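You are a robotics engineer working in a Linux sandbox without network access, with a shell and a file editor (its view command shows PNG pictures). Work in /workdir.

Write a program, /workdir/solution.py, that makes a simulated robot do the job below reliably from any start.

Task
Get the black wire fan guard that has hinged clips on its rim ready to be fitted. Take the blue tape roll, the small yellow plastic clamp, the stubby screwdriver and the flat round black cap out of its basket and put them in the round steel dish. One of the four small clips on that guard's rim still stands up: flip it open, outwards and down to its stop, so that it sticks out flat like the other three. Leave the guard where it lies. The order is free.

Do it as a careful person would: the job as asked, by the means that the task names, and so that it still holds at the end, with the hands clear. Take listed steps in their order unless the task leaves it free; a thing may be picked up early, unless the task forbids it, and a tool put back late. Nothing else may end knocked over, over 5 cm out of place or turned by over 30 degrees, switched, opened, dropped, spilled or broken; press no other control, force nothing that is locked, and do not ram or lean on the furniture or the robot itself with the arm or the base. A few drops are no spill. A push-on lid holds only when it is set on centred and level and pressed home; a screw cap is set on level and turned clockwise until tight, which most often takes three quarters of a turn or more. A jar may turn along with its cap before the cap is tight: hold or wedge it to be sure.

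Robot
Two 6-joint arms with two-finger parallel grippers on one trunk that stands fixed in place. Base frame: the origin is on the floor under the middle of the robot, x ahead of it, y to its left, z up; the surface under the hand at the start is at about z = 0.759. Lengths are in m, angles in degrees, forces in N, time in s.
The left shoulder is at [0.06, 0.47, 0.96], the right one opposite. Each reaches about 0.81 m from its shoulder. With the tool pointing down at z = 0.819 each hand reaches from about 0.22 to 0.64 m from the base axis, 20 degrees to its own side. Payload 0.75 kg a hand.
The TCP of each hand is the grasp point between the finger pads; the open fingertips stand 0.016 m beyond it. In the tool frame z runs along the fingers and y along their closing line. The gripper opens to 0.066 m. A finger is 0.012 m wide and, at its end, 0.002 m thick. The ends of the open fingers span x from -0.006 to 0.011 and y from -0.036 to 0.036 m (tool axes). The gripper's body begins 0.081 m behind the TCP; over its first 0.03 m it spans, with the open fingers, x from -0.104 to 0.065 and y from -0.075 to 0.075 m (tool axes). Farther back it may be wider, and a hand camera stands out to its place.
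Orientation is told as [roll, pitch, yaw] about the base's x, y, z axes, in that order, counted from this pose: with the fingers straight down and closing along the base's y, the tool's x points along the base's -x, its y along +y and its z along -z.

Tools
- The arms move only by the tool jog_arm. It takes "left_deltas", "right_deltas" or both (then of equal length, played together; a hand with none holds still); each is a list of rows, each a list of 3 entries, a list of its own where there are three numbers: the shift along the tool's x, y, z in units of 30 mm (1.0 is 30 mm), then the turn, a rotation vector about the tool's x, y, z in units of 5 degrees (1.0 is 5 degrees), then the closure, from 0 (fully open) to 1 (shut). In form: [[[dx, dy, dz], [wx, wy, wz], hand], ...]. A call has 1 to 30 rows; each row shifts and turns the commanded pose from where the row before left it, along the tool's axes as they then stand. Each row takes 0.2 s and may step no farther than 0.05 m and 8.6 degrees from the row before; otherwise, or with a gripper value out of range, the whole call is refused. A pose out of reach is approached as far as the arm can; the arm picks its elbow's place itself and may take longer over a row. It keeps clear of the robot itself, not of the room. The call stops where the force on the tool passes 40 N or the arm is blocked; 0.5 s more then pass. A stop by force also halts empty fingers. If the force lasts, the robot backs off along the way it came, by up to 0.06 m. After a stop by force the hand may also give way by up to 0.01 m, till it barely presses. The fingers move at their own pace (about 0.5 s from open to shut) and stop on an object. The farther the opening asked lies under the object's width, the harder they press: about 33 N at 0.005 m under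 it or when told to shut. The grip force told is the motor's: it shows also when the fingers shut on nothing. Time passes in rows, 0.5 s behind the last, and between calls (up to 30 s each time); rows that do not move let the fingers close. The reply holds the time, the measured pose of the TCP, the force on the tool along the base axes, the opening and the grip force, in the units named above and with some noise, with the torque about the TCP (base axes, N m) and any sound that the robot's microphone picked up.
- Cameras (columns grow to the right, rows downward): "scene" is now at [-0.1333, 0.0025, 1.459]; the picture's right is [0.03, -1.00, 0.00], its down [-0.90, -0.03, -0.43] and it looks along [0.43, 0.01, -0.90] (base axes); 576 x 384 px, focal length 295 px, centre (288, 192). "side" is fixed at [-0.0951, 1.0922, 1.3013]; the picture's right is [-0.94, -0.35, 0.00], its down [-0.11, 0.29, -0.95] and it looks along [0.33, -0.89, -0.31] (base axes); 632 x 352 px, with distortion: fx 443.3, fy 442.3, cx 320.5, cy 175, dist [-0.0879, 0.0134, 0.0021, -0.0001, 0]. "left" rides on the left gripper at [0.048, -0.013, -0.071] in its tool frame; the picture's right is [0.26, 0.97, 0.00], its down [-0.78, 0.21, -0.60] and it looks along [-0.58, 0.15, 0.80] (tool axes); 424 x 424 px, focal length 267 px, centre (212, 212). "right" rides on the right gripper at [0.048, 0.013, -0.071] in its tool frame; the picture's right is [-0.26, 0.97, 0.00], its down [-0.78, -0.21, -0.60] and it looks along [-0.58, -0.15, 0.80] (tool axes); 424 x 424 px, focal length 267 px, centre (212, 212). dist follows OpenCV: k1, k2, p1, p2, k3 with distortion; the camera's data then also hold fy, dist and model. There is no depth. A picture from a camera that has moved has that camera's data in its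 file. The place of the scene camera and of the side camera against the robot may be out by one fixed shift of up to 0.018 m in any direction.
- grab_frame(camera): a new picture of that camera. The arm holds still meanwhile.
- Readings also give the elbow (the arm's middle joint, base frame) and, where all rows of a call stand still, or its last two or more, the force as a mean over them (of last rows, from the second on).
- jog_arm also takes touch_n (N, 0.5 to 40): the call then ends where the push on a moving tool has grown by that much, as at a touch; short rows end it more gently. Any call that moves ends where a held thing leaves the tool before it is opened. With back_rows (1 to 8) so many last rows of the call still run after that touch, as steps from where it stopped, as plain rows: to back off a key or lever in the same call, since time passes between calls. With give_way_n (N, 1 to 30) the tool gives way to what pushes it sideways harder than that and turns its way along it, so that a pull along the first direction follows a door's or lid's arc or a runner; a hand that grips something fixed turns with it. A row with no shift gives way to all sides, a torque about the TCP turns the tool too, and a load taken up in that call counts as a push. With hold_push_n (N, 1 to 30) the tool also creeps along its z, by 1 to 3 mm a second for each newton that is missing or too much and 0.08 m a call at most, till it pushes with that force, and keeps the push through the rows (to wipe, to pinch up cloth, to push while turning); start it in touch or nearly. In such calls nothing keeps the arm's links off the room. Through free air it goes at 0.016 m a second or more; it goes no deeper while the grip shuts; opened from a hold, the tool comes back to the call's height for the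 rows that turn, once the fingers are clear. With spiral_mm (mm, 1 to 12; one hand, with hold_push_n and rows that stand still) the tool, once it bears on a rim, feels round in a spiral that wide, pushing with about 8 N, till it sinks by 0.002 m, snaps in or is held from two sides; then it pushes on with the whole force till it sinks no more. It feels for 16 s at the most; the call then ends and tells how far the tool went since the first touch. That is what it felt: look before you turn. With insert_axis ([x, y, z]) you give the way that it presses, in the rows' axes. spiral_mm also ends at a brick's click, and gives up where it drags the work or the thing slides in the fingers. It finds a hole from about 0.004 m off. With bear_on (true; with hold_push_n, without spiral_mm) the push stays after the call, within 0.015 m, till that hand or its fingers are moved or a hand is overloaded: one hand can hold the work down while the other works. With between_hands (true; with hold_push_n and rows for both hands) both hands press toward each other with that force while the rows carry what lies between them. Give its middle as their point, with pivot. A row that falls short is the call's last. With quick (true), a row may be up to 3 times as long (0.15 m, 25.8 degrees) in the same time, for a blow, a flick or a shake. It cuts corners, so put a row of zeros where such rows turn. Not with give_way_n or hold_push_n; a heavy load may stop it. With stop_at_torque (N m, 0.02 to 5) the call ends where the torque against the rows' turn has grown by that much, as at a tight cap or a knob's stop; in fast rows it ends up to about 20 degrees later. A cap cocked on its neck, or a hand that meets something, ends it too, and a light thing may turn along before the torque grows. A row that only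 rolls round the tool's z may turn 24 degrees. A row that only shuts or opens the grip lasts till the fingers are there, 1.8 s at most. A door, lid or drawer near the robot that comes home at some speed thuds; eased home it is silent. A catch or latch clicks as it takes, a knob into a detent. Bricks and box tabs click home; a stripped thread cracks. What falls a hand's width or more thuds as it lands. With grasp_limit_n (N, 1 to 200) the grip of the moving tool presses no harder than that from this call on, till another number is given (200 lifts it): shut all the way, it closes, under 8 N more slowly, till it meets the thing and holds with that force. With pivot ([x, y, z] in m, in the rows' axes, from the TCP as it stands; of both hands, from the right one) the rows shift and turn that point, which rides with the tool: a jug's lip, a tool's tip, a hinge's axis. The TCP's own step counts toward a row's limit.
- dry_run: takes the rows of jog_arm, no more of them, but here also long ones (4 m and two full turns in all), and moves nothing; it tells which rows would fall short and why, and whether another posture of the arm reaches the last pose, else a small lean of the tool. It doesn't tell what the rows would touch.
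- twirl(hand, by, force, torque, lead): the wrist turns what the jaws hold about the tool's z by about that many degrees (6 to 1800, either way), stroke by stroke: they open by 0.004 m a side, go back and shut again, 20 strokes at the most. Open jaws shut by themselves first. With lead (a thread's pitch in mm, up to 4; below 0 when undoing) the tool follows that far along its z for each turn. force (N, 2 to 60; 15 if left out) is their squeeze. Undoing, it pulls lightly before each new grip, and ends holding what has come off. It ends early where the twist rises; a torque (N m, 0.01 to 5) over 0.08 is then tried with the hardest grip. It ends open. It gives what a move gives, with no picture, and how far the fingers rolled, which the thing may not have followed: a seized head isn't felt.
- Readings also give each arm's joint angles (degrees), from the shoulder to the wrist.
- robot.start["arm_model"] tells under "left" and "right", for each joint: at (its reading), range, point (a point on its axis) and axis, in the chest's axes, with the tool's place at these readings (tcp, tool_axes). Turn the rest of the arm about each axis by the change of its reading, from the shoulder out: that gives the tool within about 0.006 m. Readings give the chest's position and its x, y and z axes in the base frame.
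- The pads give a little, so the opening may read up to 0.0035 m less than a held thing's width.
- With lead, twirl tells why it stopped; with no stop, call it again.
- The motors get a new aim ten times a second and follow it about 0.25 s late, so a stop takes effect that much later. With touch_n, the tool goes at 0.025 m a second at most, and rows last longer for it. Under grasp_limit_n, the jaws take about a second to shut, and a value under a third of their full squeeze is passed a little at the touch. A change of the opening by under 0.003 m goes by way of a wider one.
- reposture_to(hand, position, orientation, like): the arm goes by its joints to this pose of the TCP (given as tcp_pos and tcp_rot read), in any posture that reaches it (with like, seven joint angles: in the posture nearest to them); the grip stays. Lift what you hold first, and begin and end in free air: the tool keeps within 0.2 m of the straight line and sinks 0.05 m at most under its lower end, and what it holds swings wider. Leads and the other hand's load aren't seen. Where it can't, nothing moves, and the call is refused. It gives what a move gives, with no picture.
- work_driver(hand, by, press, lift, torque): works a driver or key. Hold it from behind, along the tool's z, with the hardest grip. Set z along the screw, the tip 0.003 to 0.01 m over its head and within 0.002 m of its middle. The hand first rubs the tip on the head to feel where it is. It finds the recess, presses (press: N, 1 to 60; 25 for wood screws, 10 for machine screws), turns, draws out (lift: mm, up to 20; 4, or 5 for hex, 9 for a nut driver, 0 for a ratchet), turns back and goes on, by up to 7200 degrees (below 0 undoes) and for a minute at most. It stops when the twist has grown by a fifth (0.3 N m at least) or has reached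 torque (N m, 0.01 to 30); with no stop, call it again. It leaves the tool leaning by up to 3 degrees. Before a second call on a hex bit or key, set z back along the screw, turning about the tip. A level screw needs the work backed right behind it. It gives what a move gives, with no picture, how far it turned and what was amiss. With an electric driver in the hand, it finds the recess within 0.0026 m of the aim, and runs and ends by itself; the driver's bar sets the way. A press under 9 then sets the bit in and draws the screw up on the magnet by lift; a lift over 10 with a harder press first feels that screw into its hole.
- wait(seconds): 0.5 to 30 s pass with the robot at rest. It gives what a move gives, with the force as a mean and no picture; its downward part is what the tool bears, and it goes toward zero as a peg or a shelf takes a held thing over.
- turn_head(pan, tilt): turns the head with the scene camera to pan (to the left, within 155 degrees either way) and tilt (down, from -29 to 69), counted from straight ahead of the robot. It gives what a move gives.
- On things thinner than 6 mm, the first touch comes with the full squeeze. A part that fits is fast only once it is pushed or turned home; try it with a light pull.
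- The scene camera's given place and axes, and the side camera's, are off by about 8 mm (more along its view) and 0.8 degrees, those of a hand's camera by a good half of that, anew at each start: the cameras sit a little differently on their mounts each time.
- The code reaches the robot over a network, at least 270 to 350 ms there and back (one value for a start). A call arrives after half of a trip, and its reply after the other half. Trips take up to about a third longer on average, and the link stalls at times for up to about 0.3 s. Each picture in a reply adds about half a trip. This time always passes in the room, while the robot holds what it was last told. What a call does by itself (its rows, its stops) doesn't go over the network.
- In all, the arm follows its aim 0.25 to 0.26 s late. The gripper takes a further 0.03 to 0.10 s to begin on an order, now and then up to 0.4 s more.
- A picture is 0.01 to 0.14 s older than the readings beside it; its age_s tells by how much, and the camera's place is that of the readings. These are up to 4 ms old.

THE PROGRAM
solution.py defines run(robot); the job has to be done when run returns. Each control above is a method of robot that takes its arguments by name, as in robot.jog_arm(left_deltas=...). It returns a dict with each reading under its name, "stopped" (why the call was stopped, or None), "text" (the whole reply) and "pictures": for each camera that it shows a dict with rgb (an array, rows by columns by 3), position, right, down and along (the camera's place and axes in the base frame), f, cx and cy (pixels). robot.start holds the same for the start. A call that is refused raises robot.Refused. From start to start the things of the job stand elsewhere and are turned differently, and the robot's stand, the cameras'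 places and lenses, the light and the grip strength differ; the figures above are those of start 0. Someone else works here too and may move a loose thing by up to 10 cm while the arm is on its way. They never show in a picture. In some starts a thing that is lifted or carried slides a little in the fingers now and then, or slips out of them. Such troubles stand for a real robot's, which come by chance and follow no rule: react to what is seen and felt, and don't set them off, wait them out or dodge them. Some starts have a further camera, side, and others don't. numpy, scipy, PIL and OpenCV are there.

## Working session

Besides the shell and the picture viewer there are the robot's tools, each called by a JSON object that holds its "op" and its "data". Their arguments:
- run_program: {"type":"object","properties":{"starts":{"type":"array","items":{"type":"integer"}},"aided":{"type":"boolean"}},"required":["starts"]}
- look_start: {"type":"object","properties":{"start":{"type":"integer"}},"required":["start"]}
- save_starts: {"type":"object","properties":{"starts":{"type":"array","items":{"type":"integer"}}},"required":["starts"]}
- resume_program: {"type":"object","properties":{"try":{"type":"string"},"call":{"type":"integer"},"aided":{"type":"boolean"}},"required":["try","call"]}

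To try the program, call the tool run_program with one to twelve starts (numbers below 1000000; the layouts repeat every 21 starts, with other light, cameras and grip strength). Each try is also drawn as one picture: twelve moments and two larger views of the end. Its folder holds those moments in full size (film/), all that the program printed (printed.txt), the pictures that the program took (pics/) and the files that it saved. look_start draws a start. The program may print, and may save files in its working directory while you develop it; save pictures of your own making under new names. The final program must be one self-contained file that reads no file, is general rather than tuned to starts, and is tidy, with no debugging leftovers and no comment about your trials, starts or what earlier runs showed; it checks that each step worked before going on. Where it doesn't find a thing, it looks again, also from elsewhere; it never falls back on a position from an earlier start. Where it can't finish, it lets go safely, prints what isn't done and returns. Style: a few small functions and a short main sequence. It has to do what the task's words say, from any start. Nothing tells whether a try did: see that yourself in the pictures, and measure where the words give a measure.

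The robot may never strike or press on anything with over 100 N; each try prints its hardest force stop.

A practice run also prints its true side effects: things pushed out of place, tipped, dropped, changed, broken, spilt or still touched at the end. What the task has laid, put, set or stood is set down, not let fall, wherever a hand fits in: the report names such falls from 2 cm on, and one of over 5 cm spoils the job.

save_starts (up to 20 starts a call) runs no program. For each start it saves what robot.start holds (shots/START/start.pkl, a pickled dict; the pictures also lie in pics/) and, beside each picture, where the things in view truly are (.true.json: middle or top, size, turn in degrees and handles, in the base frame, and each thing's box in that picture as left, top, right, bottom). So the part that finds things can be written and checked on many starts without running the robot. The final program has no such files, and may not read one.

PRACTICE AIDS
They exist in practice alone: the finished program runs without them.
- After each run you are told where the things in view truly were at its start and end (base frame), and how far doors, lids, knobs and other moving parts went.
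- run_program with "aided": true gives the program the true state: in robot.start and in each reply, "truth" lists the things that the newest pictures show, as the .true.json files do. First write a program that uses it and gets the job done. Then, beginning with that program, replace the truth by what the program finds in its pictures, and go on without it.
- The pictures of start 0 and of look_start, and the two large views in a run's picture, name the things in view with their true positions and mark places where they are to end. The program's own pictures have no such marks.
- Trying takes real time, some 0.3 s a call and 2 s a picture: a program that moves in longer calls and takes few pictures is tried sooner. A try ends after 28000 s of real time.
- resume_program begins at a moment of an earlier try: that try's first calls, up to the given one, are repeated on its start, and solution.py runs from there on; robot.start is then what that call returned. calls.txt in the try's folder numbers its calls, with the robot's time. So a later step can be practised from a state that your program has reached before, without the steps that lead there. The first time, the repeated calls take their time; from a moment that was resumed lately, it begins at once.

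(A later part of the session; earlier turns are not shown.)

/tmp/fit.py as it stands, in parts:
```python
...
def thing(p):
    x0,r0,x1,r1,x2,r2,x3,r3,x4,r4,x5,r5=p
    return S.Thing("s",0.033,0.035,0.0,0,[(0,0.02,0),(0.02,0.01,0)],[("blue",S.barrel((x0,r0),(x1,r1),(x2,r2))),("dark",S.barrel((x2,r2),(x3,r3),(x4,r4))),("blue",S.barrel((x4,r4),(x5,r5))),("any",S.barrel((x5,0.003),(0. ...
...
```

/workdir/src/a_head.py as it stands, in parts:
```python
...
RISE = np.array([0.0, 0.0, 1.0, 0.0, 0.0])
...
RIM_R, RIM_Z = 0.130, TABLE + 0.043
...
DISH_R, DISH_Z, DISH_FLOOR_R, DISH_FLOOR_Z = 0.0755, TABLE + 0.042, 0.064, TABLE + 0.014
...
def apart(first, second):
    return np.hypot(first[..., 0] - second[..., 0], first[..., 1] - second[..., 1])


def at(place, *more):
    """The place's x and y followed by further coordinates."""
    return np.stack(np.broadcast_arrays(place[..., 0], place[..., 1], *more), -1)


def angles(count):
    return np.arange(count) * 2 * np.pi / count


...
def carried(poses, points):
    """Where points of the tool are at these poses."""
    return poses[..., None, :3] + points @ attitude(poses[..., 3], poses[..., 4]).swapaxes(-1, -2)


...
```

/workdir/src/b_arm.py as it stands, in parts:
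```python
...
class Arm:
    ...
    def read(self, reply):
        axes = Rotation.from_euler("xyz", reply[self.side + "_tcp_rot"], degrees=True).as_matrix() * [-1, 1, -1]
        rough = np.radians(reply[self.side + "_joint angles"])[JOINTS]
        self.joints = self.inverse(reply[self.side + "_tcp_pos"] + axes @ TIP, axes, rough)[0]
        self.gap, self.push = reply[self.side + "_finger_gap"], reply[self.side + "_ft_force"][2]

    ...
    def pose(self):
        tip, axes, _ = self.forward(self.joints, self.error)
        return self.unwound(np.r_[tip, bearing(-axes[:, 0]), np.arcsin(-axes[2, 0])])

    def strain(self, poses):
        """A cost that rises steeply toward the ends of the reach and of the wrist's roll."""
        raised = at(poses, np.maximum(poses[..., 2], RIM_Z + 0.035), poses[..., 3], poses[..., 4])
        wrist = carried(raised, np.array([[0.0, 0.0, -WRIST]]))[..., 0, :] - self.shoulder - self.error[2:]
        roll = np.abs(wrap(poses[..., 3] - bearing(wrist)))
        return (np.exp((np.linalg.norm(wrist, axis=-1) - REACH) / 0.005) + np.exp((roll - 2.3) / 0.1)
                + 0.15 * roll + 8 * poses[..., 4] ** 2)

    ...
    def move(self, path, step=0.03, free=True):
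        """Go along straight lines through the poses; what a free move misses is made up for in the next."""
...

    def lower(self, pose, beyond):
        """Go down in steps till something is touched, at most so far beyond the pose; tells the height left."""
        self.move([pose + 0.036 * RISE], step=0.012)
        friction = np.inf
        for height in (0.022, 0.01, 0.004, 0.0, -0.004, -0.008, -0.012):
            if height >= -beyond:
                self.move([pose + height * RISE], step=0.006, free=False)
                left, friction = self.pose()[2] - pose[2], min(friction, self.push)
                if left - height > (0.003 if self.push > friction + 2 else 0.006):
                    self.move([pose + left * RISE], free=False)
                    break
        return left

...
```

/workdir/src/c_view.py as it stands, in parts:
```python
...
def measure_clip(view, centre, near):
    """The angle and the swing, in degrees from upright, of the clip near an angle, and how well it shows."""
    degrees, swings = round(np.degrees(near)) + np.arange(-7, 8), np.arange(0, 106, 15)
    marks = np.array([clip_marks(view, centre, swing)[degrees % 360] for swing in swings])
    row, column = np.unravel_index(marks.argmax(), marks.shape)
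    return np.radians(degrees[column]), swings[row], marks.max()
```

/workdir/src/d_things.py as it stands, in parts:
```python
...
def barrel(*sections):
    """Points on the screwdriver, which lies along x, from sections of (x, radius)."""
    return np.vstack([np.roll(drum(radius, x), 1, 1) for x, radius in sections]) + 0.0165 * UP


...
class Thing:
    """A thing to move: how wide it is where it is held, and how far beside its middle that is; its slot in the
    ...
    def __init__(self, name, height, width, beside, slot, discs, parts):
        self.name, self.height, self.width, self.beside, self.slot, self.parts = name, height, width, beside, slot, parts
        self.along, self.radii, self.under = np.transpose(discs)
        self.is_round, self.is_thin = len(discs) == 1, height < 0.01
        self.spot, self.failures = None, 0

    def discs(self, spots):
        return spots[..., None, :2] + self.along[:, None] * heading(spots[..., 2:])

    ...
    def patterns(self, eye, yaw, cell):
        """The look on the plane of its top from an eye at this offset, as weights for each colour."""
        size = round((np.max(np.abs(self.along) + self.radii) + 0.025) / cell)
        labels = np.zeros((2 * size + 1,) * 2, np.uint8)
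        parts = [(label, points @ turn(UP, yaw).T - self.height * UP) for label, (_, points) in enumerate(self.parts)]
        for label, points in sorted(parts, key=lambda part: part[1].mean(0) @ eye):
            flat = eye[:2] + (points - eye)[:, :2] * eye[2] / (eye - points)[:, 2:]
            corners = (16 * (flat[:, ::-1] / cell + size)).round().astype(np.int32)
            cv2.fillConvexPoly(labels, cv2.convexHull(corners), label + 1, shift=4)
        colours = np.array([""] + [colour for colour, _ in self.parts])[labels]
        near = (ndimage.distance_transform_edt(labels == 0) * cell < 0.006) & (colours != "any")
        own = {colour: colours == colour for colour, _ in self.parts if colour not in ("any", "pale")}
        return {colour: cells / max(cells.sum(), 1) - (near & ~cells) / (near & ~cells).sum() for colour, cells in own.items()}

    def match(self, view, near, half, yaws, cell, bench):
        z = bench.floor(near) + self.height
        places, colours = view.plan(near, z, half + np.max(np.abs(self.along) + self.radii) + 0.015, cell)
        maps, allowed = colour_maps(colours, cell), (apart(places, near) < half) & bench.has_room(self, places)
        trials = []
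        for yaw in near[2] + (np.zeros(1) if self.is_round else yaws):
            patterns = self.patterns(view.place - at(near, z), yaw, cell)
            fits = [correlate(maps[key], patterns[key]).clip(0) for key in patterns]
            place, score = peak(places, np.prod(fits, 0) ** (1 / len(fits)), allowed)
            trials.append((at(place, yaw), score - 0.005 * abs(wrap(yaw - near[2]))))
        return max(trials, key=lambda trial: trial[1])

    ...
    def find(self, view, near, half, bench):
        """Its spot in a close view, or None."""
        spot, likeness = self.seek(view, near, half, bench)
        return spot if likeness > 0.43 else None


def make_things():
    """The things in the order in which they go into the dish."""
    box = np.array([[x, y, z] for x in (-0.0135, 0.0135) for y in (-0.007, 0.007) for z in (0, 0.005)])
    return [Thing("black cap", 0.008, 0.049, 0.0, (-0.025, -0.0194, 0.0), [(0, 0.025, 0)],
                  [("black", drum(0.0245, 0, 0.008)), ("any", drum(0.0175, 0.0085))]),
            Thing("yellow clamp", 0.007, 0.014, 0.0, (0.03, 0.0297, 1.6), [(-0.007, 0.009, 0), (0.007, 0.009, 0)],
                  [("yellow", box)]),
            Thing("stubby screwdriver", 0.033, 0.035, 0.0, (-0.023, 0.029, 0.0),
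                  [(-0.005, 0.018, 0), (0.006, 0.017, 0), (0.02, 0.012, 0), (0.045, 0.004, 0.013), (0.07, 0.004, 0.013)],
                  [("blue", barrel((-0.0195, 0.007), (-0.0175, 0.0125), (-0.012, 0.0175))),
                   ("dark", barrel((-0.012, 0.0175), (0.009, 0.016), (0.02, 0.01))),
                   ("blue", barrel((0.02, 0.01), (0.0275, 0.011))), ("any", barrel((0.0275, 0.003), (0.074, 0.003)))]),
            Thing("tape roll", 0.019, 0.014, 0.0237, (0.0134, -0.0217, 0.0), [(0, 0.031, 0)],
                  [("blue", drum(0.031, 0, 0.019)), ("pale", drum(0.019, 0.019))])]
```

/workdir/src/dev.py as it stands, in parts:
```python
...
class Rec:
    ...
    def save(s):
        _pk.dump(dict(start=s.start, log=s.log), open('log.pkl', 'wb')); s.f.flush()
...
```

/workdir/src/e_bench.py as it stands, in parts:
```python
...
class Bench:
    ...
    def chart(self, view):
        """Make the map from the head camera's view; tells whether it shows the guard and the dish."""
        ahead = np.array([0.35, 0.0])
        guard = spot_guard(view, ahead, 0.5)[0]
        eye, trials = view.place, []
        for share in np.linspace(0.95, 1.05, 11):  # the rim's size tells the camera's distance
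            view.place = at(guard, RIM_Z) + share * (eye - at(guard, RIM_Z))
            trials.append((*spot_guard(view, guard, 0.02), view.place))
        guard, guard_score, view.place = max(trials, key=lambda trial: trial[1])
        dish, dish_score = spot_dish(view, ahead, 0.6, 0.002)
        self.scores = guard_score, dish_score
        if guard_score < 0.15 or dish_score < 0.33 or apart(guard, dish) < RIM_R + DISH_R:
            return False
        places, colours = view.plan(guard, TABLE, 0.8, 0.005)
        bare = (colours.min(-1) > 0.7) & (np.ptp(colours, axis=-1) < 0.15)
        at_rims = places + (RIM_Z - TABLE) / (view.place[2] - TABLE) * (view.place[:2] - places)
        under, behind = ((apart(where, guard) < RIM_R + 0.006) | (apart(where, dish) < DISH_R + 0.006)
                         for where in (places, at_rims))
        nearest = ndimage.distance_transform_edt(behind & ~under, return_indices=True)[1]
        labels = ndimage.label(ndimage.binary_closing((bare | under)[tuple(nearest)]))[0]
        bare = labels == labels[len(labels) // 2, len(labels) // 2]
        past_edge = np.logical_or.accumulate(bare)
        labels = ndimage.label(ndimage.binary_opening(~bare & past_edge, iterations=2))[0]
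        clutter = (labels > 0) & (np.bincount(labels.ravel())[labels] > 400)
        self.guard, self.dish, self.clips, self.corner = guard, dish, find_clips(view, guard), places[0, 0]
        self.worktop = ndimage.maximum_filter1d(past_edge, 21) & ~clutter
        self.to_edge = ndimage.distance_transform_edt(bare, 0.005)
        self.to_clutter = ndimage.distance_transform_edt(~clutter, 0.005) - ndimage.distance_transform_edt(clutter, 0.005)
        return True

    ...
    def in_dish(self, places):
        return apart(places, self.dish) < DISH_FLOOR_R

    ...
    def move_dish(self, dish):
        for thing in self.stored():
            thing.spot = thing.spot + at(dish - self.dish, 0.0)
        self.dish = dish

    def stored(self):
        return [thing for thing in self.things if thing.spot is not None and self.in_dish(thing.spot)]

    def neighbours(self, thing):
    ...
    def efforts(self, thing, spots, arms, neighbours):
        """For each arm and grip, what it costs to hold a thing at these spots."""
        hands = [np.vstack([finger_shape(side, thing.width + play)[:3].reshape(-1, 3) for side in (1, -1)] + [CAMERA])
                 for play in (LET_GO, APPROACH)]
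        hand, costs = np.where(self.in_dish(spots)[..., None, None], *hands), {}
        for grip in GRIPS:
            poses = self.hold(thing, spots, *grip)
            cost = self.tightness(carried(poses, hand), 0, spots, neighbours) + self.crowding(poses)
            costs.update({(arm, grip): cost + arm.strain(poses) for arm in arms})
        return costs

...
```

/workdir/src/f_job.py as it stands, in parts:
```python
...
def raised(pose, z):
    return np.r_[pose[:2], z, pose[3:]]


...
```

```bash
cd /workdir && cat src/f_job.py src/dev.py build.sh
```

```text
# ---------------------------------------------------------------- the job

def raised(pose, z):
    return np.r_[pose[:2], z, pose[3:]]


def clip_arc(guard, angle, yaw, lean):
    """Poses that lead the fingertips round a clip's hinge, from inside the rim to below its outside."""
    up, outward = np.vstack([0.02 * heading(np.radians([-45, -20, 5, 30, 55, 80])), [-0.009, 0.02]]).T
    return at(guard + (RIM_R + outward)[:, None] * heading(angle), RIM_Z + up + 0.004 * np.sin(lean), yaw, lean)


def clip_outlook(guard, angle, yaw, lean):
    """A pose from which the camera sees a clip from along the rim and a little inside it."""
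    yaw = yaw + 0.35 * wrap(angle - yaw)
    return at(guard + RIM_R * heading(angle) - (0.015 + 0.05 * lean) * heading(yaw), RIM_Z + 0.055, yaw, lean)


class Job:
    def __init__(self, robot):
        self.robot, self.bench = robot, Bench()
        self.arms = [Arm(robot, side) for side in ("left", "right")]
        self.clip_is_open, self.clip_failures = False, 0
        self.taken_at = self.last_place = None

    @property
    def level(self):
        """A height at which the fingertips and what they hold pass over everything in the way."""
        return RIM_Z + (0.024 if self.clip_is_open else 0.05)

    def travel(self, arm, goal):
        """Go to a pose, on a way that bends back from clutter but keeps a load over the bench."""
        start, goal, detours = arm.pose(), arm.unwound(goal), np.arange(6)
        vias = (start + goal) / 2 - np.outer(detours, [0.03, 0, 0, 0, 0])
        paths = np.concatenate([np.linspace(start, vias, 8), np.linspace(vias, goal, 8)])
        cost = arm.strain(paths) + self.bench.crowding(paths)
        cost += arm.holds() * shortfall(self.bench.look_up(self.bench.to_edge, paths), 0.03, 0.01)
        arm.move([vias[np.argmin(cost.mean(0) + 0.15 * detours)], goal])

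    def park(self, arm):
        if apart(arm.pose(), arm.home) > 0.04:
            if self.bench.guard is None:
                arm.move([arm.home])
            else:
                self.travel(arm, arm.home)

    def use(self, arm):
        """Get the other arm out of the way and have this one calibrated."""
        for other in self.arms:
            if other is not arm:
                self.park(other)
        if arm.guard_views is None:
            self.calibrate(arm)
        return arm

    def nearest(self, place):
        return self.use(min(self.arms, key=lambda arm: apart(arm.shoulder, place)))

    def overlook(self, arm, target, z, swing=0.0):
        """Look at a place from this height, from as close as the arm gets."""
        yaw, backs = bearing(target[:2] - arm.shoulder[:2]) + swing, 0.3 * (z - RIM_Z) + np.arange(40) * 0.01
        poses = at(target[:2] - backs[:, None] * heading(yaw), z, yaw, 0.0)
        self.travel(arm, poses[np.argmin(arm.strain(poses) + self.bench.crowding(poses) + 20 * backs)])
        return arm.look()

    def calibrate(self, arm):
        guard = self.bench.guard
        far = apart(arm.shoulder, guard) > REACH
        views = [self.overlook(arm, guard, z - 0.04 * far, swing / (1 + far)) for z, swing in ((0.96, -0.5), (0.94, 0.5))]
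        calibrate_lens(arm, views)
        seen = max((spot_guard(view, guard, 0.08) for view in views), key=lambda found: found[1])[0]
        error = arm.error + np.r_[0, 0, guard - seen, 0]
        for _ in range(2):
            error, agree = fit_rings(views, guard, error, [0.03, 0.03, 0.05, 0.05, 0.005])
        if agree < 80:
            raise Trouble(f"the {arm.side} hand's camera does not make out the guard")
        arm.error, arm.guard_views = error, views

    def survey(self):
        """Find the guard, the dish and every thing anew."""
        bench, stored, dish = self.bench, self.bench.stored(), self.bench.dish
        for arm in self.arms:
            self.park(arm)
            arm.guard_views = None
        for pan, tilt in ((0, 58), (25, 58), (-25, 58), (0, 45)):
            self.robot.turn_head(pan=pan, tilt=tilt)
            if bench.chart(View(self.robot.grab_frame(camera="scene")["pictures"]["scene"])):
                break
        else:
            raise Trouble("the guard and the dish are not in sight")
        for thing in bench.things:
            thing.spot = thing.spot + at(bench.dish - dish, 0.0) if thing in stored else None
        self.inspect_dish()
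        self.search()

    def inspect_dish(self, latest=None):
        """Look into the dish and note where it is and what lies in it."""
        bench = self.bench
        view = self.overlook(self.nearest(bench.dish), bench.dish, 0.9)
        dish, score = spot_dish(view, bench.dish, 0.04, 0.001)
        if score < 0.2:
            raise Trouble("the dish is not where it was")
        bench.move_dish(dish)
        stored = bench.stored()
        for thing in bench.things:
            if thing.spot is None or thing in stored:
                spot = thing.find(view, at(dish, 0.0), DISH_FLOOR_R, bench)
                may_be_covered = thing.is_thin and thing is not latest and any(not other.is_thin for other in stored)
                if spot is not None or not may_be_covered:
                    thing.spot = spot
        if any(thing.spot is None for thing in stored) and latest:
            raise Trouble("something that was put in the dish is not to be seen there")

    def views_around(self):
        """Views of the basket, then of where a thing was last handled, then of the bench farther out."""
        bench = self.bench
        for view in self.nearest(bench.guard).guard_views:
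            yield view, bench.guard
        last = (bench.guard + bench.dish) / 2 if self.last_place is None else self.last_place[:2]
        for target in (last, bench.guard, bench.dish, *(last + [0, side] for side in (0.15, -0.15, 0.35, -0.35))):
            for swing in (0.6, -0.6):
                yield self.overlook(self.nearest(target), target, 0.93, swing), target

    def search(self):
        """Look for the things that have no spot; a doubtful find gets a close look."""
        bench = self.bench
        for view, target in self.views_around():
            for thing in [thing for thing in bench.things[::-1] if thing.spot is None]:
                spot, likeness = thing.seek(view, at(target, 0.0), 0.16, bench)
                if likeness > 0.62:
                    thing.spot = spot
                elif likeness > 0.36:
                    thing.spot = thing.find(self.overlook(self.nearest(spot), spot, self.level + 0.01), spot, 0.04, bench)
            if all(thing.spot is not None for thing in bench.things):
                return

    def check_clip(self, arm, angle, yaw, lean):
        """Look closely at a clip; tells whether it lies flat, and its exact angle."""
        guard = self.bench.guard
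        self.travel(arm, clip_outlook(guard, angle, yaw, lean))
        view = arm.look()
        error, agree = fit_rings([view], guard, arm.error, [0.005, 0.005, 0.01, 0.01, 0.001])
        angle, swing, mark = measure_clip(view, guard, angle)
        if agree < 30 or mark < 0.15:
            raise Trouble("the clip is not where it was")
        arm.error = error
        return swing >= 90, angle

    def push_clip(self, arm, angle, yaw, lean):
        """Push a clip outward and down with the shut fingers."""
        path = clip_arc(self.bench.guard, angle, yaw, lean)
        arm.opening = 0.0
        arm.move([raised(path[0], self.level), path[0] + 0.02 * RISE])
        arm.move([path[0] + 0.003 * RISE], step=0.01)
        arm.move(path[1:], step=0.004, free=False)
        arm.lift(self.level)
        arm.opening = OPEN

    def open_clip(self):
        """Find the clip that stands up and flip it open."""
        guard = self.bench.guard
        self.clip_failures += 1
        for angle in self.bench.clips:
            ways = [(angle + np.pi / 2 + flip, lean) for flip, lean in GRIPS]
            poses = {way: np.vstack([clip_arc(guard, angle, *way), clip_outlook(guard, angle, *way)]) for way in ways}
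            costs = {(arm, *way): (arm.strain(poses[way]) + self.bench.crowding(poses[way])).max()
                     for arm in self.arms for way in ways}
            arm, yaw, lean = min(costs, key=costs.get)
            if costs[arm, yaw, lean] > 10:
                continue
            is_flat, angle = self.check_clip(self.use(arm), angle, yaw, lean)
            if not is_flat:
                self.push_clip(arm, angle, yaw, lean)
                if not self.check_clip(arm, angle, yaw, lean)[0]:
                    raise Trouble("the clip does not lie flat")
                break
        self.clip_is_open = True

    def locate(self, arm, thing, spot, grip):
        """Take a close look at a thing; tells whether it lies about where it was thought to."""
        pose = self.bench.hold(thing, spot, *grip)
        self.travel(arm, raised(pose - 0.03 * pose[4] * np.r_[2 * heading(pose[3]), 0, 0, 0], self.level + 0.004))
        thing.spot, self.last_place = thing.find(arm.look(), spot, 0.05, self.bench), spot
        if thing.spot is None:
            raise Trouble(f"the {thing.name} is not where it was")
        return apart(thing.discs(thing.spot), thing.discs(spot)).max() < 0.012

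    def take(self, arm, thing, grip):
        self.taken_at = self.bench.hold(thing, thing.spot, *grip)
        arm.opening = min(thing.width + APPROACH, OPEN)
        if arm.lower(self.taken_at, 0.012 * thing.is_thin) > 0.009:
            raise Trouble(f"the fingers do not get down beside the {thing.name}")
        arm.grip(0.0)
        if arm.holds():
            arm.lift(self.level + 0.006 * (not thing.is_thin))
        if not arm.holds():
            raise Trouble(f"the {thing.name} is not in the fingers")

    def put(self, arm, thing, spot, grip):
        bench = self.bench
        self.travel(arm, raised(bench.hold(thing, spot, *grip), self.level + 0.006 * (not thing.is_thin)))
        if bench.in_dish(spot):
            dish, score = spot_dish(arm.look(), bench.dish, 0.02, 0.001)
            if score < 0.15:
                raise Trouble("the dish is not where it was")
            spot = spot + at(dish - bench.dish, 0.0)
            bench.move_dish(dish)
        left = arm.lower(bench.hold(thing, spot, *grip), 0.012)
        if not arm.holds():
            raise Trouble(f"the {thing.name} has slipped out")
        if left > min(0.016 + 0.004 * thing.failures, 0.03):
            raise Trouble(f"the {thing.name} does not get down")
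        self.let_go(arm)
        thing.spot = spot

    def let_go(self, arm):
        arm.grip(arm.gap + LET_GO)
        arm.lift(self.level + 0.004)
        arm.opening = OPEN

    def advance(self, thing):
        """Bring a thing into the dish, or to where the next leg of its way begins."""
        arm, grip, start, goal = self.bench.plan(thing, self.arms)
        try:
            if self.locate(self.use(arm), thing, start, grip):
                self.take(arm, thing, grip)
                self.put(arm, thing, goal, grip)
            if self.bench.in_dish(thing.spot):
                self.inspect_dish(thing)
        except Trouble:
            thing.failures += 1
            self.last_place = arm.pose()
            raise

    def free_hands(self):
        """Put back what a hand still holds, and raise the hands."""
        for arm in self.arms:
            if arm.holds():
                arm.lift(self.level + 0.006)
                self.travel(arm, raised(self.taken_at, self.level + 0.006))
                arm.lower(self.taken_at, 0.012)
            if arm.opening < OPEN or arm.pose()[2] < self.level - 0.01:
                self.let_go(arm)

    def step(self):
        """Do the next piece of work; tells whether there was any."""
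        waiting = [thing for thing in self.bench.things
                   if thing.spot is not None and not self.bench.in_dish(thing.spot) and thing.failures < 8]
        if not self.clip_is_open and self.clip_failures < 4:
            self.open_clip()
        elif waiting:
            self.advance(waiting[0])
        else:
            return False
        return True

    def undone(self):
        left = [f"the {thing.name} is not in the dish" for thing in self.bench.things if thing not in self.bench.stored()]
        return left + ["the clip is not open"] * (not self.clip_is_open)


def attempt(robot, *steps):
    """Run steps till one goes wrong; tells whether none did."""
    try:
        for step in steps:
            step()
    except (Trouble, robot.Refused) as trouble:
        print("Trouble:", trouble)
        return False
    return True


def run(robot):
    job = Job(robot)

    def work():
        for _ in range(30):
            if not job.step():
                return

    for _ in range(14):
        if attempt(robot, job.free_hands, job.survey, work):
            break
    attempt(robot, job.free_hands, lambda: [job.park(arm) for arm in job.arms])
    print("Not done: " + "; ".join(job.undone()) if job.undone() else "Done.")


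# ---- development only
import pickle as _pk, inspect as _insp, traceback as _tb
NAMES = dict(zip(("stubby screwdriver", "black cap", "tape roll", "yellow clamp"), ('stubby screwdriver', 'base cap', 'insulating tape', 'plain yoke clamp')))
class Rec:
    def __init__(s, robot):
        s._r = robot; s.start = robot.start; s.Refused = robot.Refused; s.log = []; s.last = robot.start; s.truth = {}
        s.f = open('dev.txt', 'w'); s.n = 0; s._t(robot.start)
    def _t(s, r):
        for t in r.get('truth', []): s.truth[t['name']] = dict(t, n=s.n)
    def __getattr__(s, name):
        fn = getattr(s._r, name)
        def call(**kw):
            r = fn(**kw); s.n += 1; s._t(r)
            if name == 'grab_frame':
                B = JOB[0].bench
                s.log.append(dict(n=s.n, pic=r['pictures'], truth=dict(s.truth), extra=EXTRA(), why=[f.function for f in _insp.stack(0)[1:8] if not f.function.startswith(('_', 'wrapped'))],
                                  guard=B.guard, dish=B.dish, spots={t.name: t.spot for t in B.things}))
            elif 'time_s' in r: s.last = r
            if r.get('stopped'): say('STOPPED', r['stopped'], '|', r['text'][:200].replace('\n', ';'))
            for line in r['text'].split('\n'):
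                if 'sound' in line or 'heard' in line: say('SOUND', line)
            return r
        return call
    def save(s):
        _pk.dump(dict(start=s.start, log=s.log), open('log.pkl', 'wb')); s.f.flush()
REC = None; JOB = []
def EXTRA(): return {a.side: dict(error=a.error.copy(), lens=a.lens.copy(), joints=a.joints.copy(), gap=a.gap) for a in JOB[0].arms}
def _fmt(x):
    if isinstance(x, np.ndarray): return np.array2string(x, precision=4, suppress_small=True, max_line_width=200)
    if isinstance(x, (float, np.floating)): return round(float(x), 4)
    if isinstance(x, (tuple, list)): return '(' + ' '.join(str(_fmt(y)) for y in x) + ')'
    return getattr(x, 'name', None) or getattr(x, 'side', None) or (x if isinstance(x, (str, int, bool, np.bool_, dict)) or x is None else '.')
def say(*a): print(f'[{REC.n} {REC.last["time_s"]:.0f}s]', *map(_fmt, a), file=REC.f, flush=True)
def tr(name):
    t = REC.truth.get(NAMES.get(name, name), {}); return {k: t[k] for k in ('centre', 'yaw', 'tilt', 'now', 'n') if k in t}
def _hook(owner, name, after):
    fn = owner[name] if isinstance(owner, dict) else getattr(owner, name)
    def wrapped(*a, **k):
        r = fn(*a, **k); after(r, *a, **k); return r
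    owner.__setitem__(name, wrapped) if isinstance(owner, dict) else setattr(owner, name, wrapped)
_hook(Job, '__init__', lambda r, s, robot: JOB.append(s))
def _mv(r, s, path, **k):
    e = s.pose() - s.unwound(path[-1]); say('      mv', s.side[0], path[-1].round(3), 'err', (e[:3] * 1e3).round(1), np.degrees(e[3:]).round(1), 'gap', s.gap, REC.last[s.side + '_finger_force'], 'F', REC.last[s.side + '_ft_force'], 'elb', int(np.degrees(s.joints[2])))
_hook(Arm, 'move', _mv)
_hook(Arm, 'lower', lambda r, s, *a: say('   lower', s, round(r * 1e3, 1)))
_hook(Arm, 'grip', lambda r, s, o: say('   grip', s, o, s.gap))
_hook(Thing, 'seek', lambda r, s, v, near, half, *b: say('  seek', s, near, half, '->', r, tr(s.name)))
_hook(Bench, 'plan', lambda r, s, t, arms: say('PLAN', t, r, s.debug))
_hook(Bench, 'chart', lambda r, s, v: say('CHART', r, s.scores, s.guard, s.dish, tr('rear fan guard'), tr('steel parts dish')))
_hook(Job, 'calibrate', lambda r, s, a: say('CAL', a, a.lens + TIP, np.degrees(a.error[:2]), a.error[2:]))
_hook(Job, 'open_clip', lambda r, s: say('CLIP', tr('left front guard clip'), tr('rear fan guard')))
_hook(globals(), 'fit_rings', lambda r, v, c, b, d: say('  rings', r[1], (r[0] - b) * 1e3))
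_hook(globals(), 'find_clips', lambda r, *a: say('  clips', np.degrees(r)))
_hook(globals(), 'measure_clip', lambda r, *a: say('  mark', np.degrees(r[0]), int(r[1]), r[2], tr('left front guard clip')))
_hook(globals(), 'spot_dish', lambda r, v, near, *a: say('  dish', r, (r[0] - near) * 1e3, tr('steel parts dish')))
_print = print
def print(*a, **k):
    _print(*a, **k)
    if 'file' not in k: say('PRINT', *map(str, a))
_run = run
def run(robot):
    global REC
    REC = Rec(robot)
    try: _run(REC)
    finally: REC.save()
#!/bin/bash
cd /workdir; cat src/[a-z]_*.py > solution.py; [ "$1" = final ] || cat src/dev.py >> solution.py; python3 -c "import ast;ast.parse(open('solution.py').read())"; wc -l solution.py
```

```bash
cd /workdir && export OMP_NUM_THREADS=1 && cat tools/marks.py tools/chartpic.py tools/evalseek.py && ls runs | tr '\n' ' '
```

```text
import sys; sys.path.insert(0,'/workdir/tools')
from replay import *
S=module(); np.set_printoptions(precision=2,suppress=True,linewidth=200)
for p in sys.argv[1:]:
  for run in sorted(glob.glob(f'/workdir/runs/{p}')):
    for e,c,v in views(S,run):
        if 'check_clip' not in e['why']: continue
        err,ag=S.fit_rings([v],e['guard'],v.arm.error,[0.005,0.005,0.01,0.01,0.001])
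        a=np.degrees(S.bearing(v.tip[:2]+0.015*S.heading(S.bearing(-v.tool[:,0]))-e['guard']))
        deg=(round(a)+np.arange(-9,10))%360
        m=np.array([S.clip_marks(v,e['guard'],sw)[deg] for sw in range(0,106,15)])
        print(run[-8:],e['n'],ag,int(e['truth']['left front guard clip']['now']),m.max(1),deg[m.argmax(1)][[0,6,7]])
import sys; sys.path.insert(0,'/workdir/tools')
from replay import *
S=module(); ims=[];lab=[]
for spec in sys.argv[1:]:
    run,ns=spec.split(':'); ns=list(map(int,ns.split(',')))
    for e,c,v in views(S,'/workdir/runs/'+run):
        if c=='scene' and (e['n'] in ns or ns==[0]):
            B=S.Bench(); B.chart(v); mid=B.dish+[0.04,0.03]; cc=0.001
            p,col=v.plan(mid,S.TABLE,0.2,cc); im=np.nan_to_num(col*200).clip(0,255).astype(np.uint8).copy()
            o=B.open_space(p); im[(o<0)&(cv2.dilate((o>0).astype(np.uint8),np.ones((3,3)))>0)]=(255,0,0)
            ims.append(im[::-1,::-1]); lab.append(f"{run} {e['n']}")
sheet(ims,3,'/tmp/a.png',lab)
import sys; sys.path.insert(0,'/workdir/tools')
from bench import *
from collections import defaultdict
S=module(); np.set_printoptions(precision=2,suppress=True,linewidth=220)
exec(open(sys.argv[1]).read()) if sys.argv[1]!='-' else None
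which=list(map(int,sys.argv[2])); runs=sorted(sum((glob.glob(f'/workdir/runs/{p}') for p in sys.argv[3:]),[]))
TRUE=defaultdict(list); FALSE=defaultdict(list); OFF=defaultdict(list); seen=set()
for run,e,why,v,B,tr in cases(S,runs):
    key=(run,why,v.arm.side,tuple((v.tip*50).round()),tuple(np.round([x[:2]*50 for x in tr.values()]).ravel()))
    if key in seen: continue
    seen.add(key)
    centre,half=(B.dish,0.064) if why=='inspect_dish' else (v.tip[:2],0.06) if why=='locate' else (B.guard,0.16)
    for i in which:
        t=B.things[i]; near=tr[t.name]; ctx='dish' if B.in_dish(near) else 'basket' if S.apart(near,B.guard)<0.13 else 'bench'
        tag=(run.split('_')[0]+'/'+run.split('start')[1],e['n'])
        if S.apart(near,centre)<(0.02 if why=='locate' else half):
            col=v.sample(v.project(S.at(near[:2]+0.6*t.radii[0]*S.heading(S.angles(12)),B.floor(near)+t.height)[None]))
            covered=i<2 and any(B.in_dish(tr[o.name]) and B.in_dish(near) for o in B.things[2:])
            if np.isfinite(col).all() and not covered:
                sp,sc=t.match(v,near,0.025,np.linspace(-0.2,0.2,5),0.0008,B); TRUE[t.name[-6:],ctx,why[:3]].append((round(sc,2),tag))
                d=sp[:2]-near[:2]
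                if why=='inspect_dish': OFF[t.name].append(np.r_[d@S.heading(near[2]),d@S.heading(near[2]+np.pi/2)]*1e3)
                if i==2: FALSE['flip',ctx].append((round(t.match(v,near+[0,0,np.pi],0.025,np.linspace(-0.2,0.2,5),0.0008,B)[1]-sc,2),tag))
        B.open_space=lambda p: (S.apart(p,near)>0.035)*1.0
        r=t.seek(v,S.at(centre,0.0),half,B); FALSE[t.name[-6:],why[:3]].append((round(t.score,2),tag))
        B.open_space=lambda p: np.ones(p.shape[:-1])
f=lambda L:' '.join(f'{s:.2f}@{a}:{n}' for s,(a,n) in L)
for k in sorted(TRUE): L=sorted(TRUE[k]); print('T',*k,len(L),'med',L[len(L)//2][0],'low',f(L[:3]))
for k in sorted(FALSE): L=sorted(FALSE[k])[::-1]; print('F',*k,len(L),'med',L[len(L)//2][0],'high',f(L[:3]))
for k in OFF: print(k,np.median(OFF[k],0),np.std(OFF[k],0))
003_start0 004_start0 004_start1 004_start6 005_start0 006_start1 006_start2 006_start3 007_start0 008_start0 008_start12 008_start18 008_start2 008_start6 008_start8 009_start12 010_start1 010_start10 010_start11 010_start13 010_start14 010_start15 010_start16 010_start3 010_start4 010_start5 010_start7 010_start9 011_start12 011_start16 011_start2 011_start9 012_start12 012_start16 012_start18 012_start2 012_start6 012_start9 
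```

```bash
cd /workdir && export OMP_NUM_THREADS=1 && python3 tools/marks.py 'runs/010_start*' 2>&1 | head -70
```

```text
(no output)
```

```bash
cd /workdir && export OMP_NUM_THREADS=1 && python3 tools/marks.py '010_start*' 2>&1 | head -70; cat tools/replay.py tools/bench.py
```

```text
0_start1 17 82 0 [0.5  0.22 0.09 0.05 0.06 0.07 0.14 0.27] [257 261 262]
0_start1 23 79 90 [0.43 0.35 0.23 0.2  0.2  0.35 0.32 0.43] [253 257 257]
_start10 17 72 0 [0.49 0.19 0.08 0.03 0.03 0.07 0.08 0.21] [255 260 261]
_start10 23 77 90 [0.44 0.32 0.3  0.24 0.19 0.26 0.41 0.5 ] [250 254 255]
_start11 17 77 0 [ 0.47  0.16  0.07 -0.   -0.    0.06  0.07  0.18] [252 257 258]
_start11 23 81 90 [0.4  0.32 0.25 0.24 0.24 0.23 0.34 0.5 ] [248 251 252]
_start13 17 70 0 [0.53 0.21 0.09 0.1  0.1  0.08 0.16 0.25] [256 261 261]
_start13 23 76 90 [0.45 0.37 0.27 0.27 0.28 0.22 0.38 0.53] [252 255 256]
_start14 17 83 0 [0.45 0.2  0.08 0.05 0.06 0.07 0.15 0.26] [256 260 261]
_start14 23 70 90 [0.41 0.3  0.29 0.23 0.18 0.24 0.39 0.48] [251 255 256]
_start15 21 87 0 [0.47 0.22 0.1  0.04 0.03 0.11 0.19 0.27] [257 262 263]
_start15 27 72 90 [0.41 0.32 0.25 0.2  0.18 0.26 0.34 0.46] [254 258 259]
_start16 17 68 0 [ 0.39  0.09  0.02  0.02  0.02  0.01 -0.01  0.07] [252 257 258]
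_start16 23 81 90 [0.39 0.3  0.27 0.23 0.21 0.23 0.31 0.45] [249 253 254]
0_start3 19 67 0 [0.42 0.14 0.05 0.01 0.01 0.03 0.07 0.17] [255 260 260]
0_start3 25 74 90 [0.4  0.31 0.26 0.22 0.18 0.25 0.33 0.41] [250 254 255]
0_start4 17 61 0 [0.5  0.25 0.15 0.06 0.07 0.15 0.25 0.36] [259 263 263]
0_start4 23 51 90 [0.41 0.31 0.24 0.19 0.17 0.26 0.28 0.4 ] [256 260 260]
0_start4 39 66 90 [0.37 0.27 0.23 0.17 0.18 0.26 0.35 0.45] [257 261 262]
0_start4 41 39 90 [0.46 0.34 0.13 0.04 0.02 0.14 0.3  0.47] [147 144 144]
0_start4 43 45 90 [0.29 0.23 0.21 0.19 0.23 0.28 0.51 0.55] [77 70 69]
0_start5 17 57 0 [0.43 0.14 0.02 0.01 0.01 0.   0.05 0.13] [255 260 261]
0_start5 23 72 90 [0.42 0.34 0.28 0.24 0.24 0.27 0.32 0.45] [251 255 255]
0_start7 19 66 0 [0.46 0.15 0.06 0.01 0.01 0.01 0.06 0.15] [253 258 259]
0_start7 25 68 90 [0.43 0.32 0.32 0.26 0.23 0.24 0.39 0.5 ] [248 252 253]
0_start9 17 82 0 [0.48 0.21 0.09 0.06 0.06 0.08 0.17 0.24] [256 261 261]
0_start9 23 81 90 [0.4  0.32 0.24 0.21 0.21 0.24 0.3  0.46] [252 256 256]
import sys, pickle, numpy as np, cv2, glob, os
import types
def module(parts=None):
    parts = parts or sorted(glob.glob('/workdir/src/[a-z]_*.py'))
    m = types.ModuleType('S'); src=''.join(open(p).read() for p in parts)
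    open('/tmp/S_src.py','w').write(src); exec(compile(src,'/tmp/S_src.py','exec'), m.__dict__); return m
class Fake:
    def __init__(s,start): s.start=start
def views(S, run):
    D=pickle.load(open(f'{run}/log.pkl','rb')); arms={k:S.Arm(Fake(D['start']),k) for k in ('left','right')}
    for e in D['log']:
        cam=list(e['pic'])[0]
        if cam in arms:
            a=S.Arm(Fake(D['start']),cam); x=e['extra'][cam]; a.error,a.lens,a.joints,a.gap=x['error'],x['lens'],x['joints'],x['gap']
            yield e,cam,S.View(e['pic'][cam],a)
        else: yield e,cam,S.View(e['pic'][cam])
def sheet(ims,cols,out,labels=None,sc=1):
    ims=[np.ascontiguousarray(np.nan_to_num(i,nan=128).clip(0,255).astype(np.uint8)) for i in ims]
    ims=[np.ascontiguousarray((i if i.ndim==3 else np.dstack([i]*3))[...,::-1]) for i in ims]
    if sc!=1: ims=[cv2.resize(i,None,fx=sc,fy=sc,interpolation=cv2.INTER_AREA if sc<1 else cv2.INTER_CUBIC) for i in ims]
    if labels:
        for i,l in zip(ims,labels): cv2.putText(i,str(l),(3,i.shape[0]-6),0,0.45,(0,0,0),3); cv2.putText(i,str(l),(3,i.shape[0]-6),0,0.45,(0,255,255),1)
    H=max(i.shape[0] for i in ims);W=max(i.shape[1] for i in ims)
    ims=[cv2.copyMakeBorder(i,0,H-i.shape[0],0,W-i.shape[1],0) for i in ims]
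    while len(ims)%cols: ims.append(np.zeros_like(ims[0]))
    cv2.imwrite(out,np.vstack([np.hstack(ims[i:i+cols]) for i in range(0,len(ims),cols)]))
"""collect: cases of (view, thing name, true spot in the map) from logs; cached in /tmp/cases.pkl"""
import sys,pickle,glob; sys.path.insert(0,'/workdir/tools')
from replay import *
NAMES=dict(zip(("stubby screwdriver","black cap","tape roll","yellow clamp"),('stubby screwdriver','base cap','insulating tape','plain yoke clamp')))
def cases(S,runs,whys=('locate','inspect_dish','calibrate','views_around')):
    for run in runs:
        VV=list(views(S,run)); B=S.Bench(); B.open_space=lambda p: np.ones(p.shape[:-1])
        for i,(e,c,v) in enumerate(VV):
            why=next((w for w in e['why'] if w in whys),None)
            if c=='scene' or why is None: continue
            if why=='calibrate':
                nx=next((x for x,_,_ in VV[i+1:] if 'calibrate' not in x['why']),None)
                if nx is None: continue
                v.arm.lens=nx['extra'][c]['lens']; v.arm.error=nx['extra'][c]['error']; v.hide_fingers()
            T=e['truth']; off=e['guard']-T['rear fan guard']['centre'][:2]
            B.guard=e['guard']; B.dish=np.array(T['steel parts dish']['centre'][:2])+off
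            if why=='inspect_dish': B.dish=S.spot_dish(v,e['dish'],0.04,0.001)[0]; off=B.dish-T['steel parts dish']['centre'][:2]
            tr={}
            for name,k in NAMES.items():
                t=T[k]; y=np.radians(t['yaw']); tr[name]=np.r_[np.array(t['centre'][:2])+off-(0.0235*S.heading(y) if 'screw' in name else 0),y]
            yield run.split('/')[-1],e,why,v,B,tr
```

```bash
cd /workdir && export OMP_NUM_THREADS=1 && python3 - <<'E'
from PIL import Image
import glob
a=[Image.open(f) for f in (sorted(glob.glob('runs/010_start16/pics/*scene*.png'))[2], sorted(glob.glob('runs/010_start11/pics/*scene*.png'))[0])]
W=Image.new('RGB',(576*2,384*4))
for i,im in enumerate(a): W.paste(im.resize((1152,768),Image.LANCZOS),(0,768*i))
W.save('/tmp/b.png')
E
```

```text
(no output)
```

View /tmp/b.png

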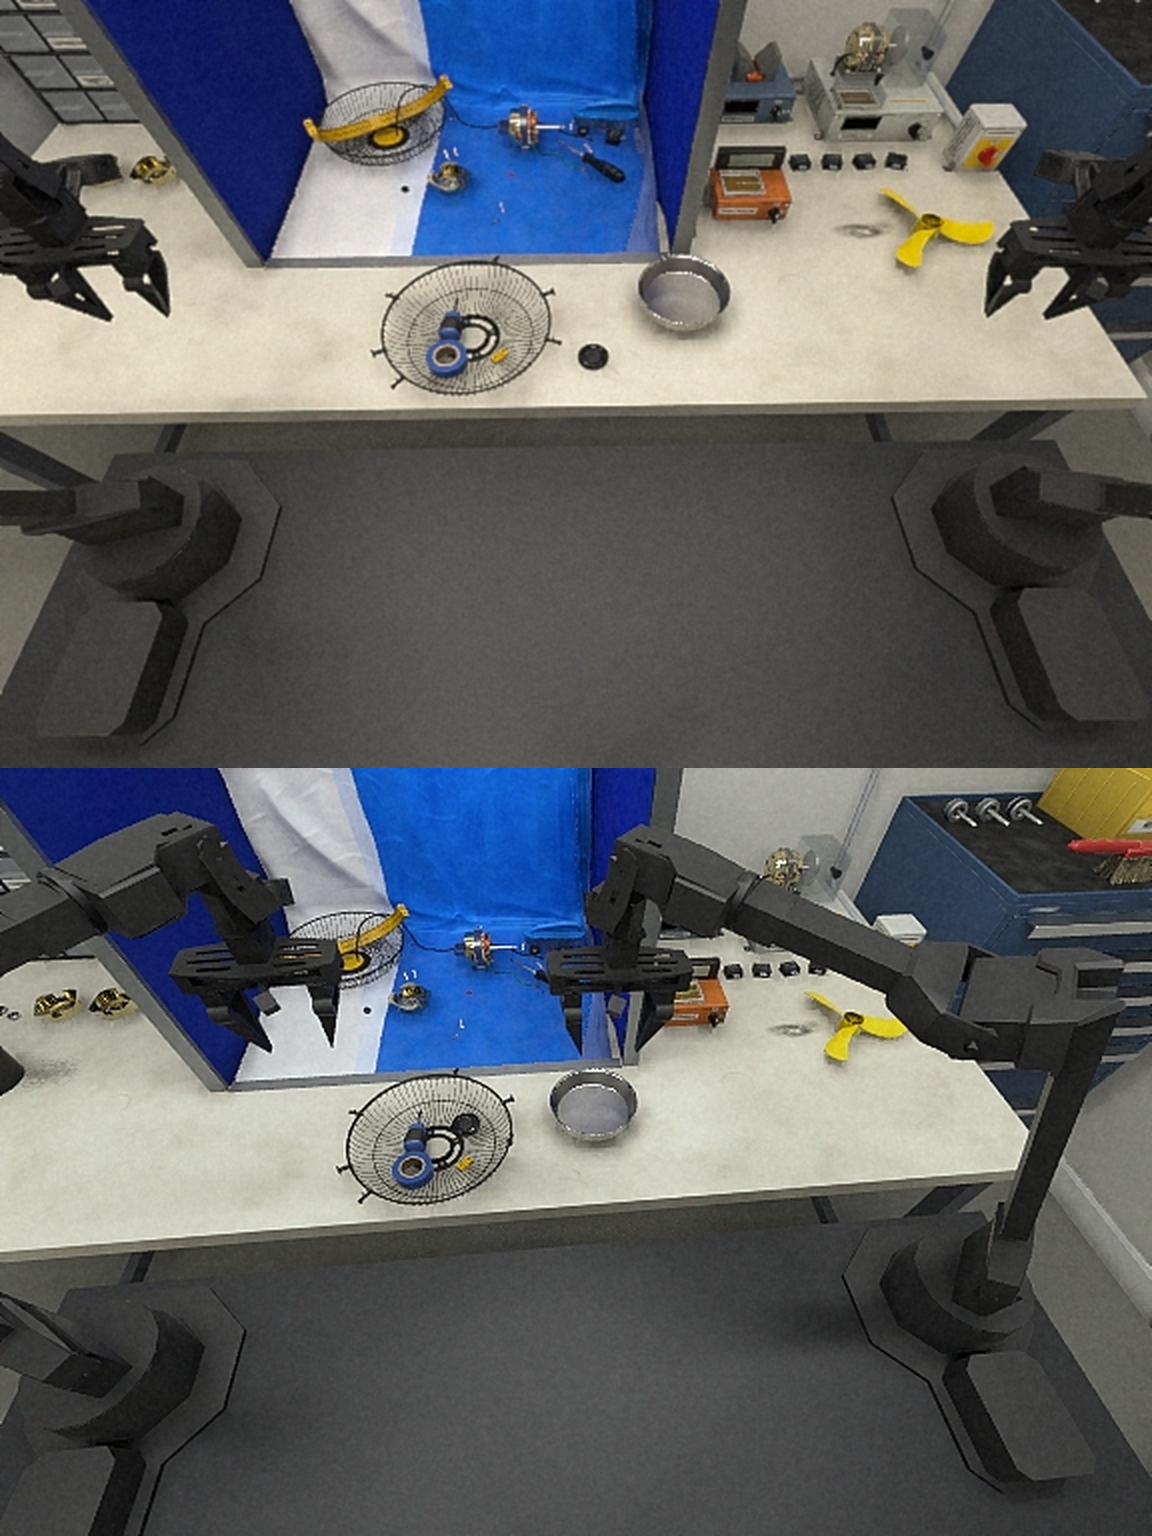

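```bash
cd /workdir && cp -r src old/src_010 && python3 - <<'E'
import re
def sub(path, old, new, count=1):
    s=open(path).read(); assert s.count(old)>=1, (path, old); open(path,'w').write(s.replace(old,new) if count==0 else s.replace(old,new,count))
A,B,C,D,E,F=['src/'+n for n in ('a_head.py','b_arm.py','c_view.py','d_things.py','e_bench.py','f_job.py')]

sub(A,'''def angles(count):''','''def raised(poses, z):
    return at(poses, z, poses[..., 3], poses[..., 4])


def angles(count):''')
sub(F,'''def raised(pose, z):
    return np.r_[pose[:2], z, pose[3:]]


''','')
sub(B,'''        raised = at(poses, np.maximum(poses[..., 2], RIM_Z + 0.035), poses[..., 3], poses[..., 4])
        wrist = carried(raised, ''','''        wrist = carried(poses, ''')
sub(B,'''    def lower(self, pose, beyond):
        """Go down in steps till something is touched, at most so far beyond the pose; tells the height left."""
        self.move([pose + 0.036 * RISE], step=0.012)
        friction = np.inf
        for height in (0.022, 0.01, 0.004, 0.0, -0.004, -0.008, -0.012):
            if height >= -beyond:
''','''    def lower(self, pose, beyond, hang=0.0):
        """Go down in steps till something is touched, at most so far beyond the pose; tells the height left."""
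        clear, friction = max(0.036, hang + 0.01), np.inf
        self.move([pose + clear * RISE], step=0.012)
        for height in (0.047, 0.035, 0.022, 0.01, 0.004, 0.0, -0.004, -0.008, -0.012):
            if -beyond <= height < clear - 0.01:
''')
sub(C,'''    row, column = np.unravel_index(marks.argmax(), marks.shape)
''','''    marks *= 1 + swings[:, None] / 600  # a flat clip shows less
    row, column = np.unravel_index(marks.argmax(), marks.shape)
''')
sub(D,'''        self.spot, self.failures = None, 0
''','''        self.length = np.max(np.abs(self.along) + self.radii)
        self.hang = self.length + beside - height / 2  # how far it hangs down if it swivels in the fingers
        self.carry_z = RIM_Z + 0.015 + self.hang
        self.spot, self.is_set_down, self.failures = None, False, 0
''')
sub(D,'round((np.max(np.abs(self.along) + self.radii) + 0.025) / cell)','round((self.length + 0.025) / cell)')
sub(D,'half + np.max(np.abs(self.along) + self.radii) + 0.015','half + self.length + 0.015')
sub(D,'return spot if likeness > 0.43 else None','return spot if likeness > (0.43 if self.is_thin else 0.52) else None')
s=open(D).read()
i=s.index('            Thing("stubby screwdriver"'); j=s.index('            Thing("tape roll"')
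s=s[:i]+'''            Thing("stubby screwdriver", 0.033, 0.035, 0.0, (-0.016, 0.029, 0.0),
                  [(-0.012, 0.018, 0), (-0.001, 0.017, 0), (0.013, 0.012, 0), (0.038, 0.004, 0.013), (0.063, 0.004, 0.013)],
                  [("blue", barrel((-0.0265, 0.007), (-0.0245, 0.0125), (-0.019, 0.0175))),
                   ("dark", barrel((-0.019, 0.0175), (0.002, 0.016), (0.013, 0.01))),
                   ("blue", barrel((0.013, 0.01), (0.0205, 0.011))), ("any", barrel((0.0205, 0.003), (0.067, 0.003)))]),
'''+s[j:]
open(D,'w').write(s)

sub(E,'''        self.guard, self.dish, self.clips, self.corner = guard''','''        clutter = ndimage.binary_dilation(clutter, np.ones((1, 3)), 0, behind)  # it goes on sideways where hidden
        self.guard, self.dish, self.clips, self.corner = guard''')
sub(E,'''        for thing in self.stored():
            thing.spot = thing.spot + at(dish - self.dish, 0.0)
        self.dish = dish

    def stored(self):
        return [thing for thing in self.things if thing.spot is not None and self.in_dish(thing.spot)]
''','''        for thing in self.contents():
            thing.spot = thing.spot + at(dish - self.dish, 0.0)
        self.dish = dish

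    def contents(self):
        return [thing for thing in self.things if thing.spot is not None and self.in_dish(thing.spot)]

    def stored(self):
        """The things that were set down in the dish and lie wholly within its rim."""
        return [thing for thing in self.contents() if thing.is_set_down
                and (apart(thing.discs(thing.spot), self.dish) + thing.radii).max() < DISH_R + 0.003]

    def missing(self):
        return [thing for thing in self.things if thing.spot is None]
''')
sub(E,'''            costs.update({(arm, grip): cost + arm.strain(poses) for arm in arms})''','''            costs.update({(arm, grip): cost + arm.strain(raised(poses, thing.carry_z)) for arm in arms})''')
sub('tools/bench.py','0.0235*','0.0165*')
E
grep -n "0.0235" tools/*.py; export OMP_NUM_THREADS=1; python3 tools/chartpic.py 010_start16:4,222,528 010_start11:0 010_start13:0 010_start9:0 010_start5:0 010_start14:0
```

```text
tools/plansim.py:15:        k=T[NAMES[t.name]]; y=np.radians(k['yaw']); t.spot=np.r_[np.array(k['centre'][:2])+B.guard-g0-(0.0235*S.heading(y) if 'screw' in t.name else 0),y]
```

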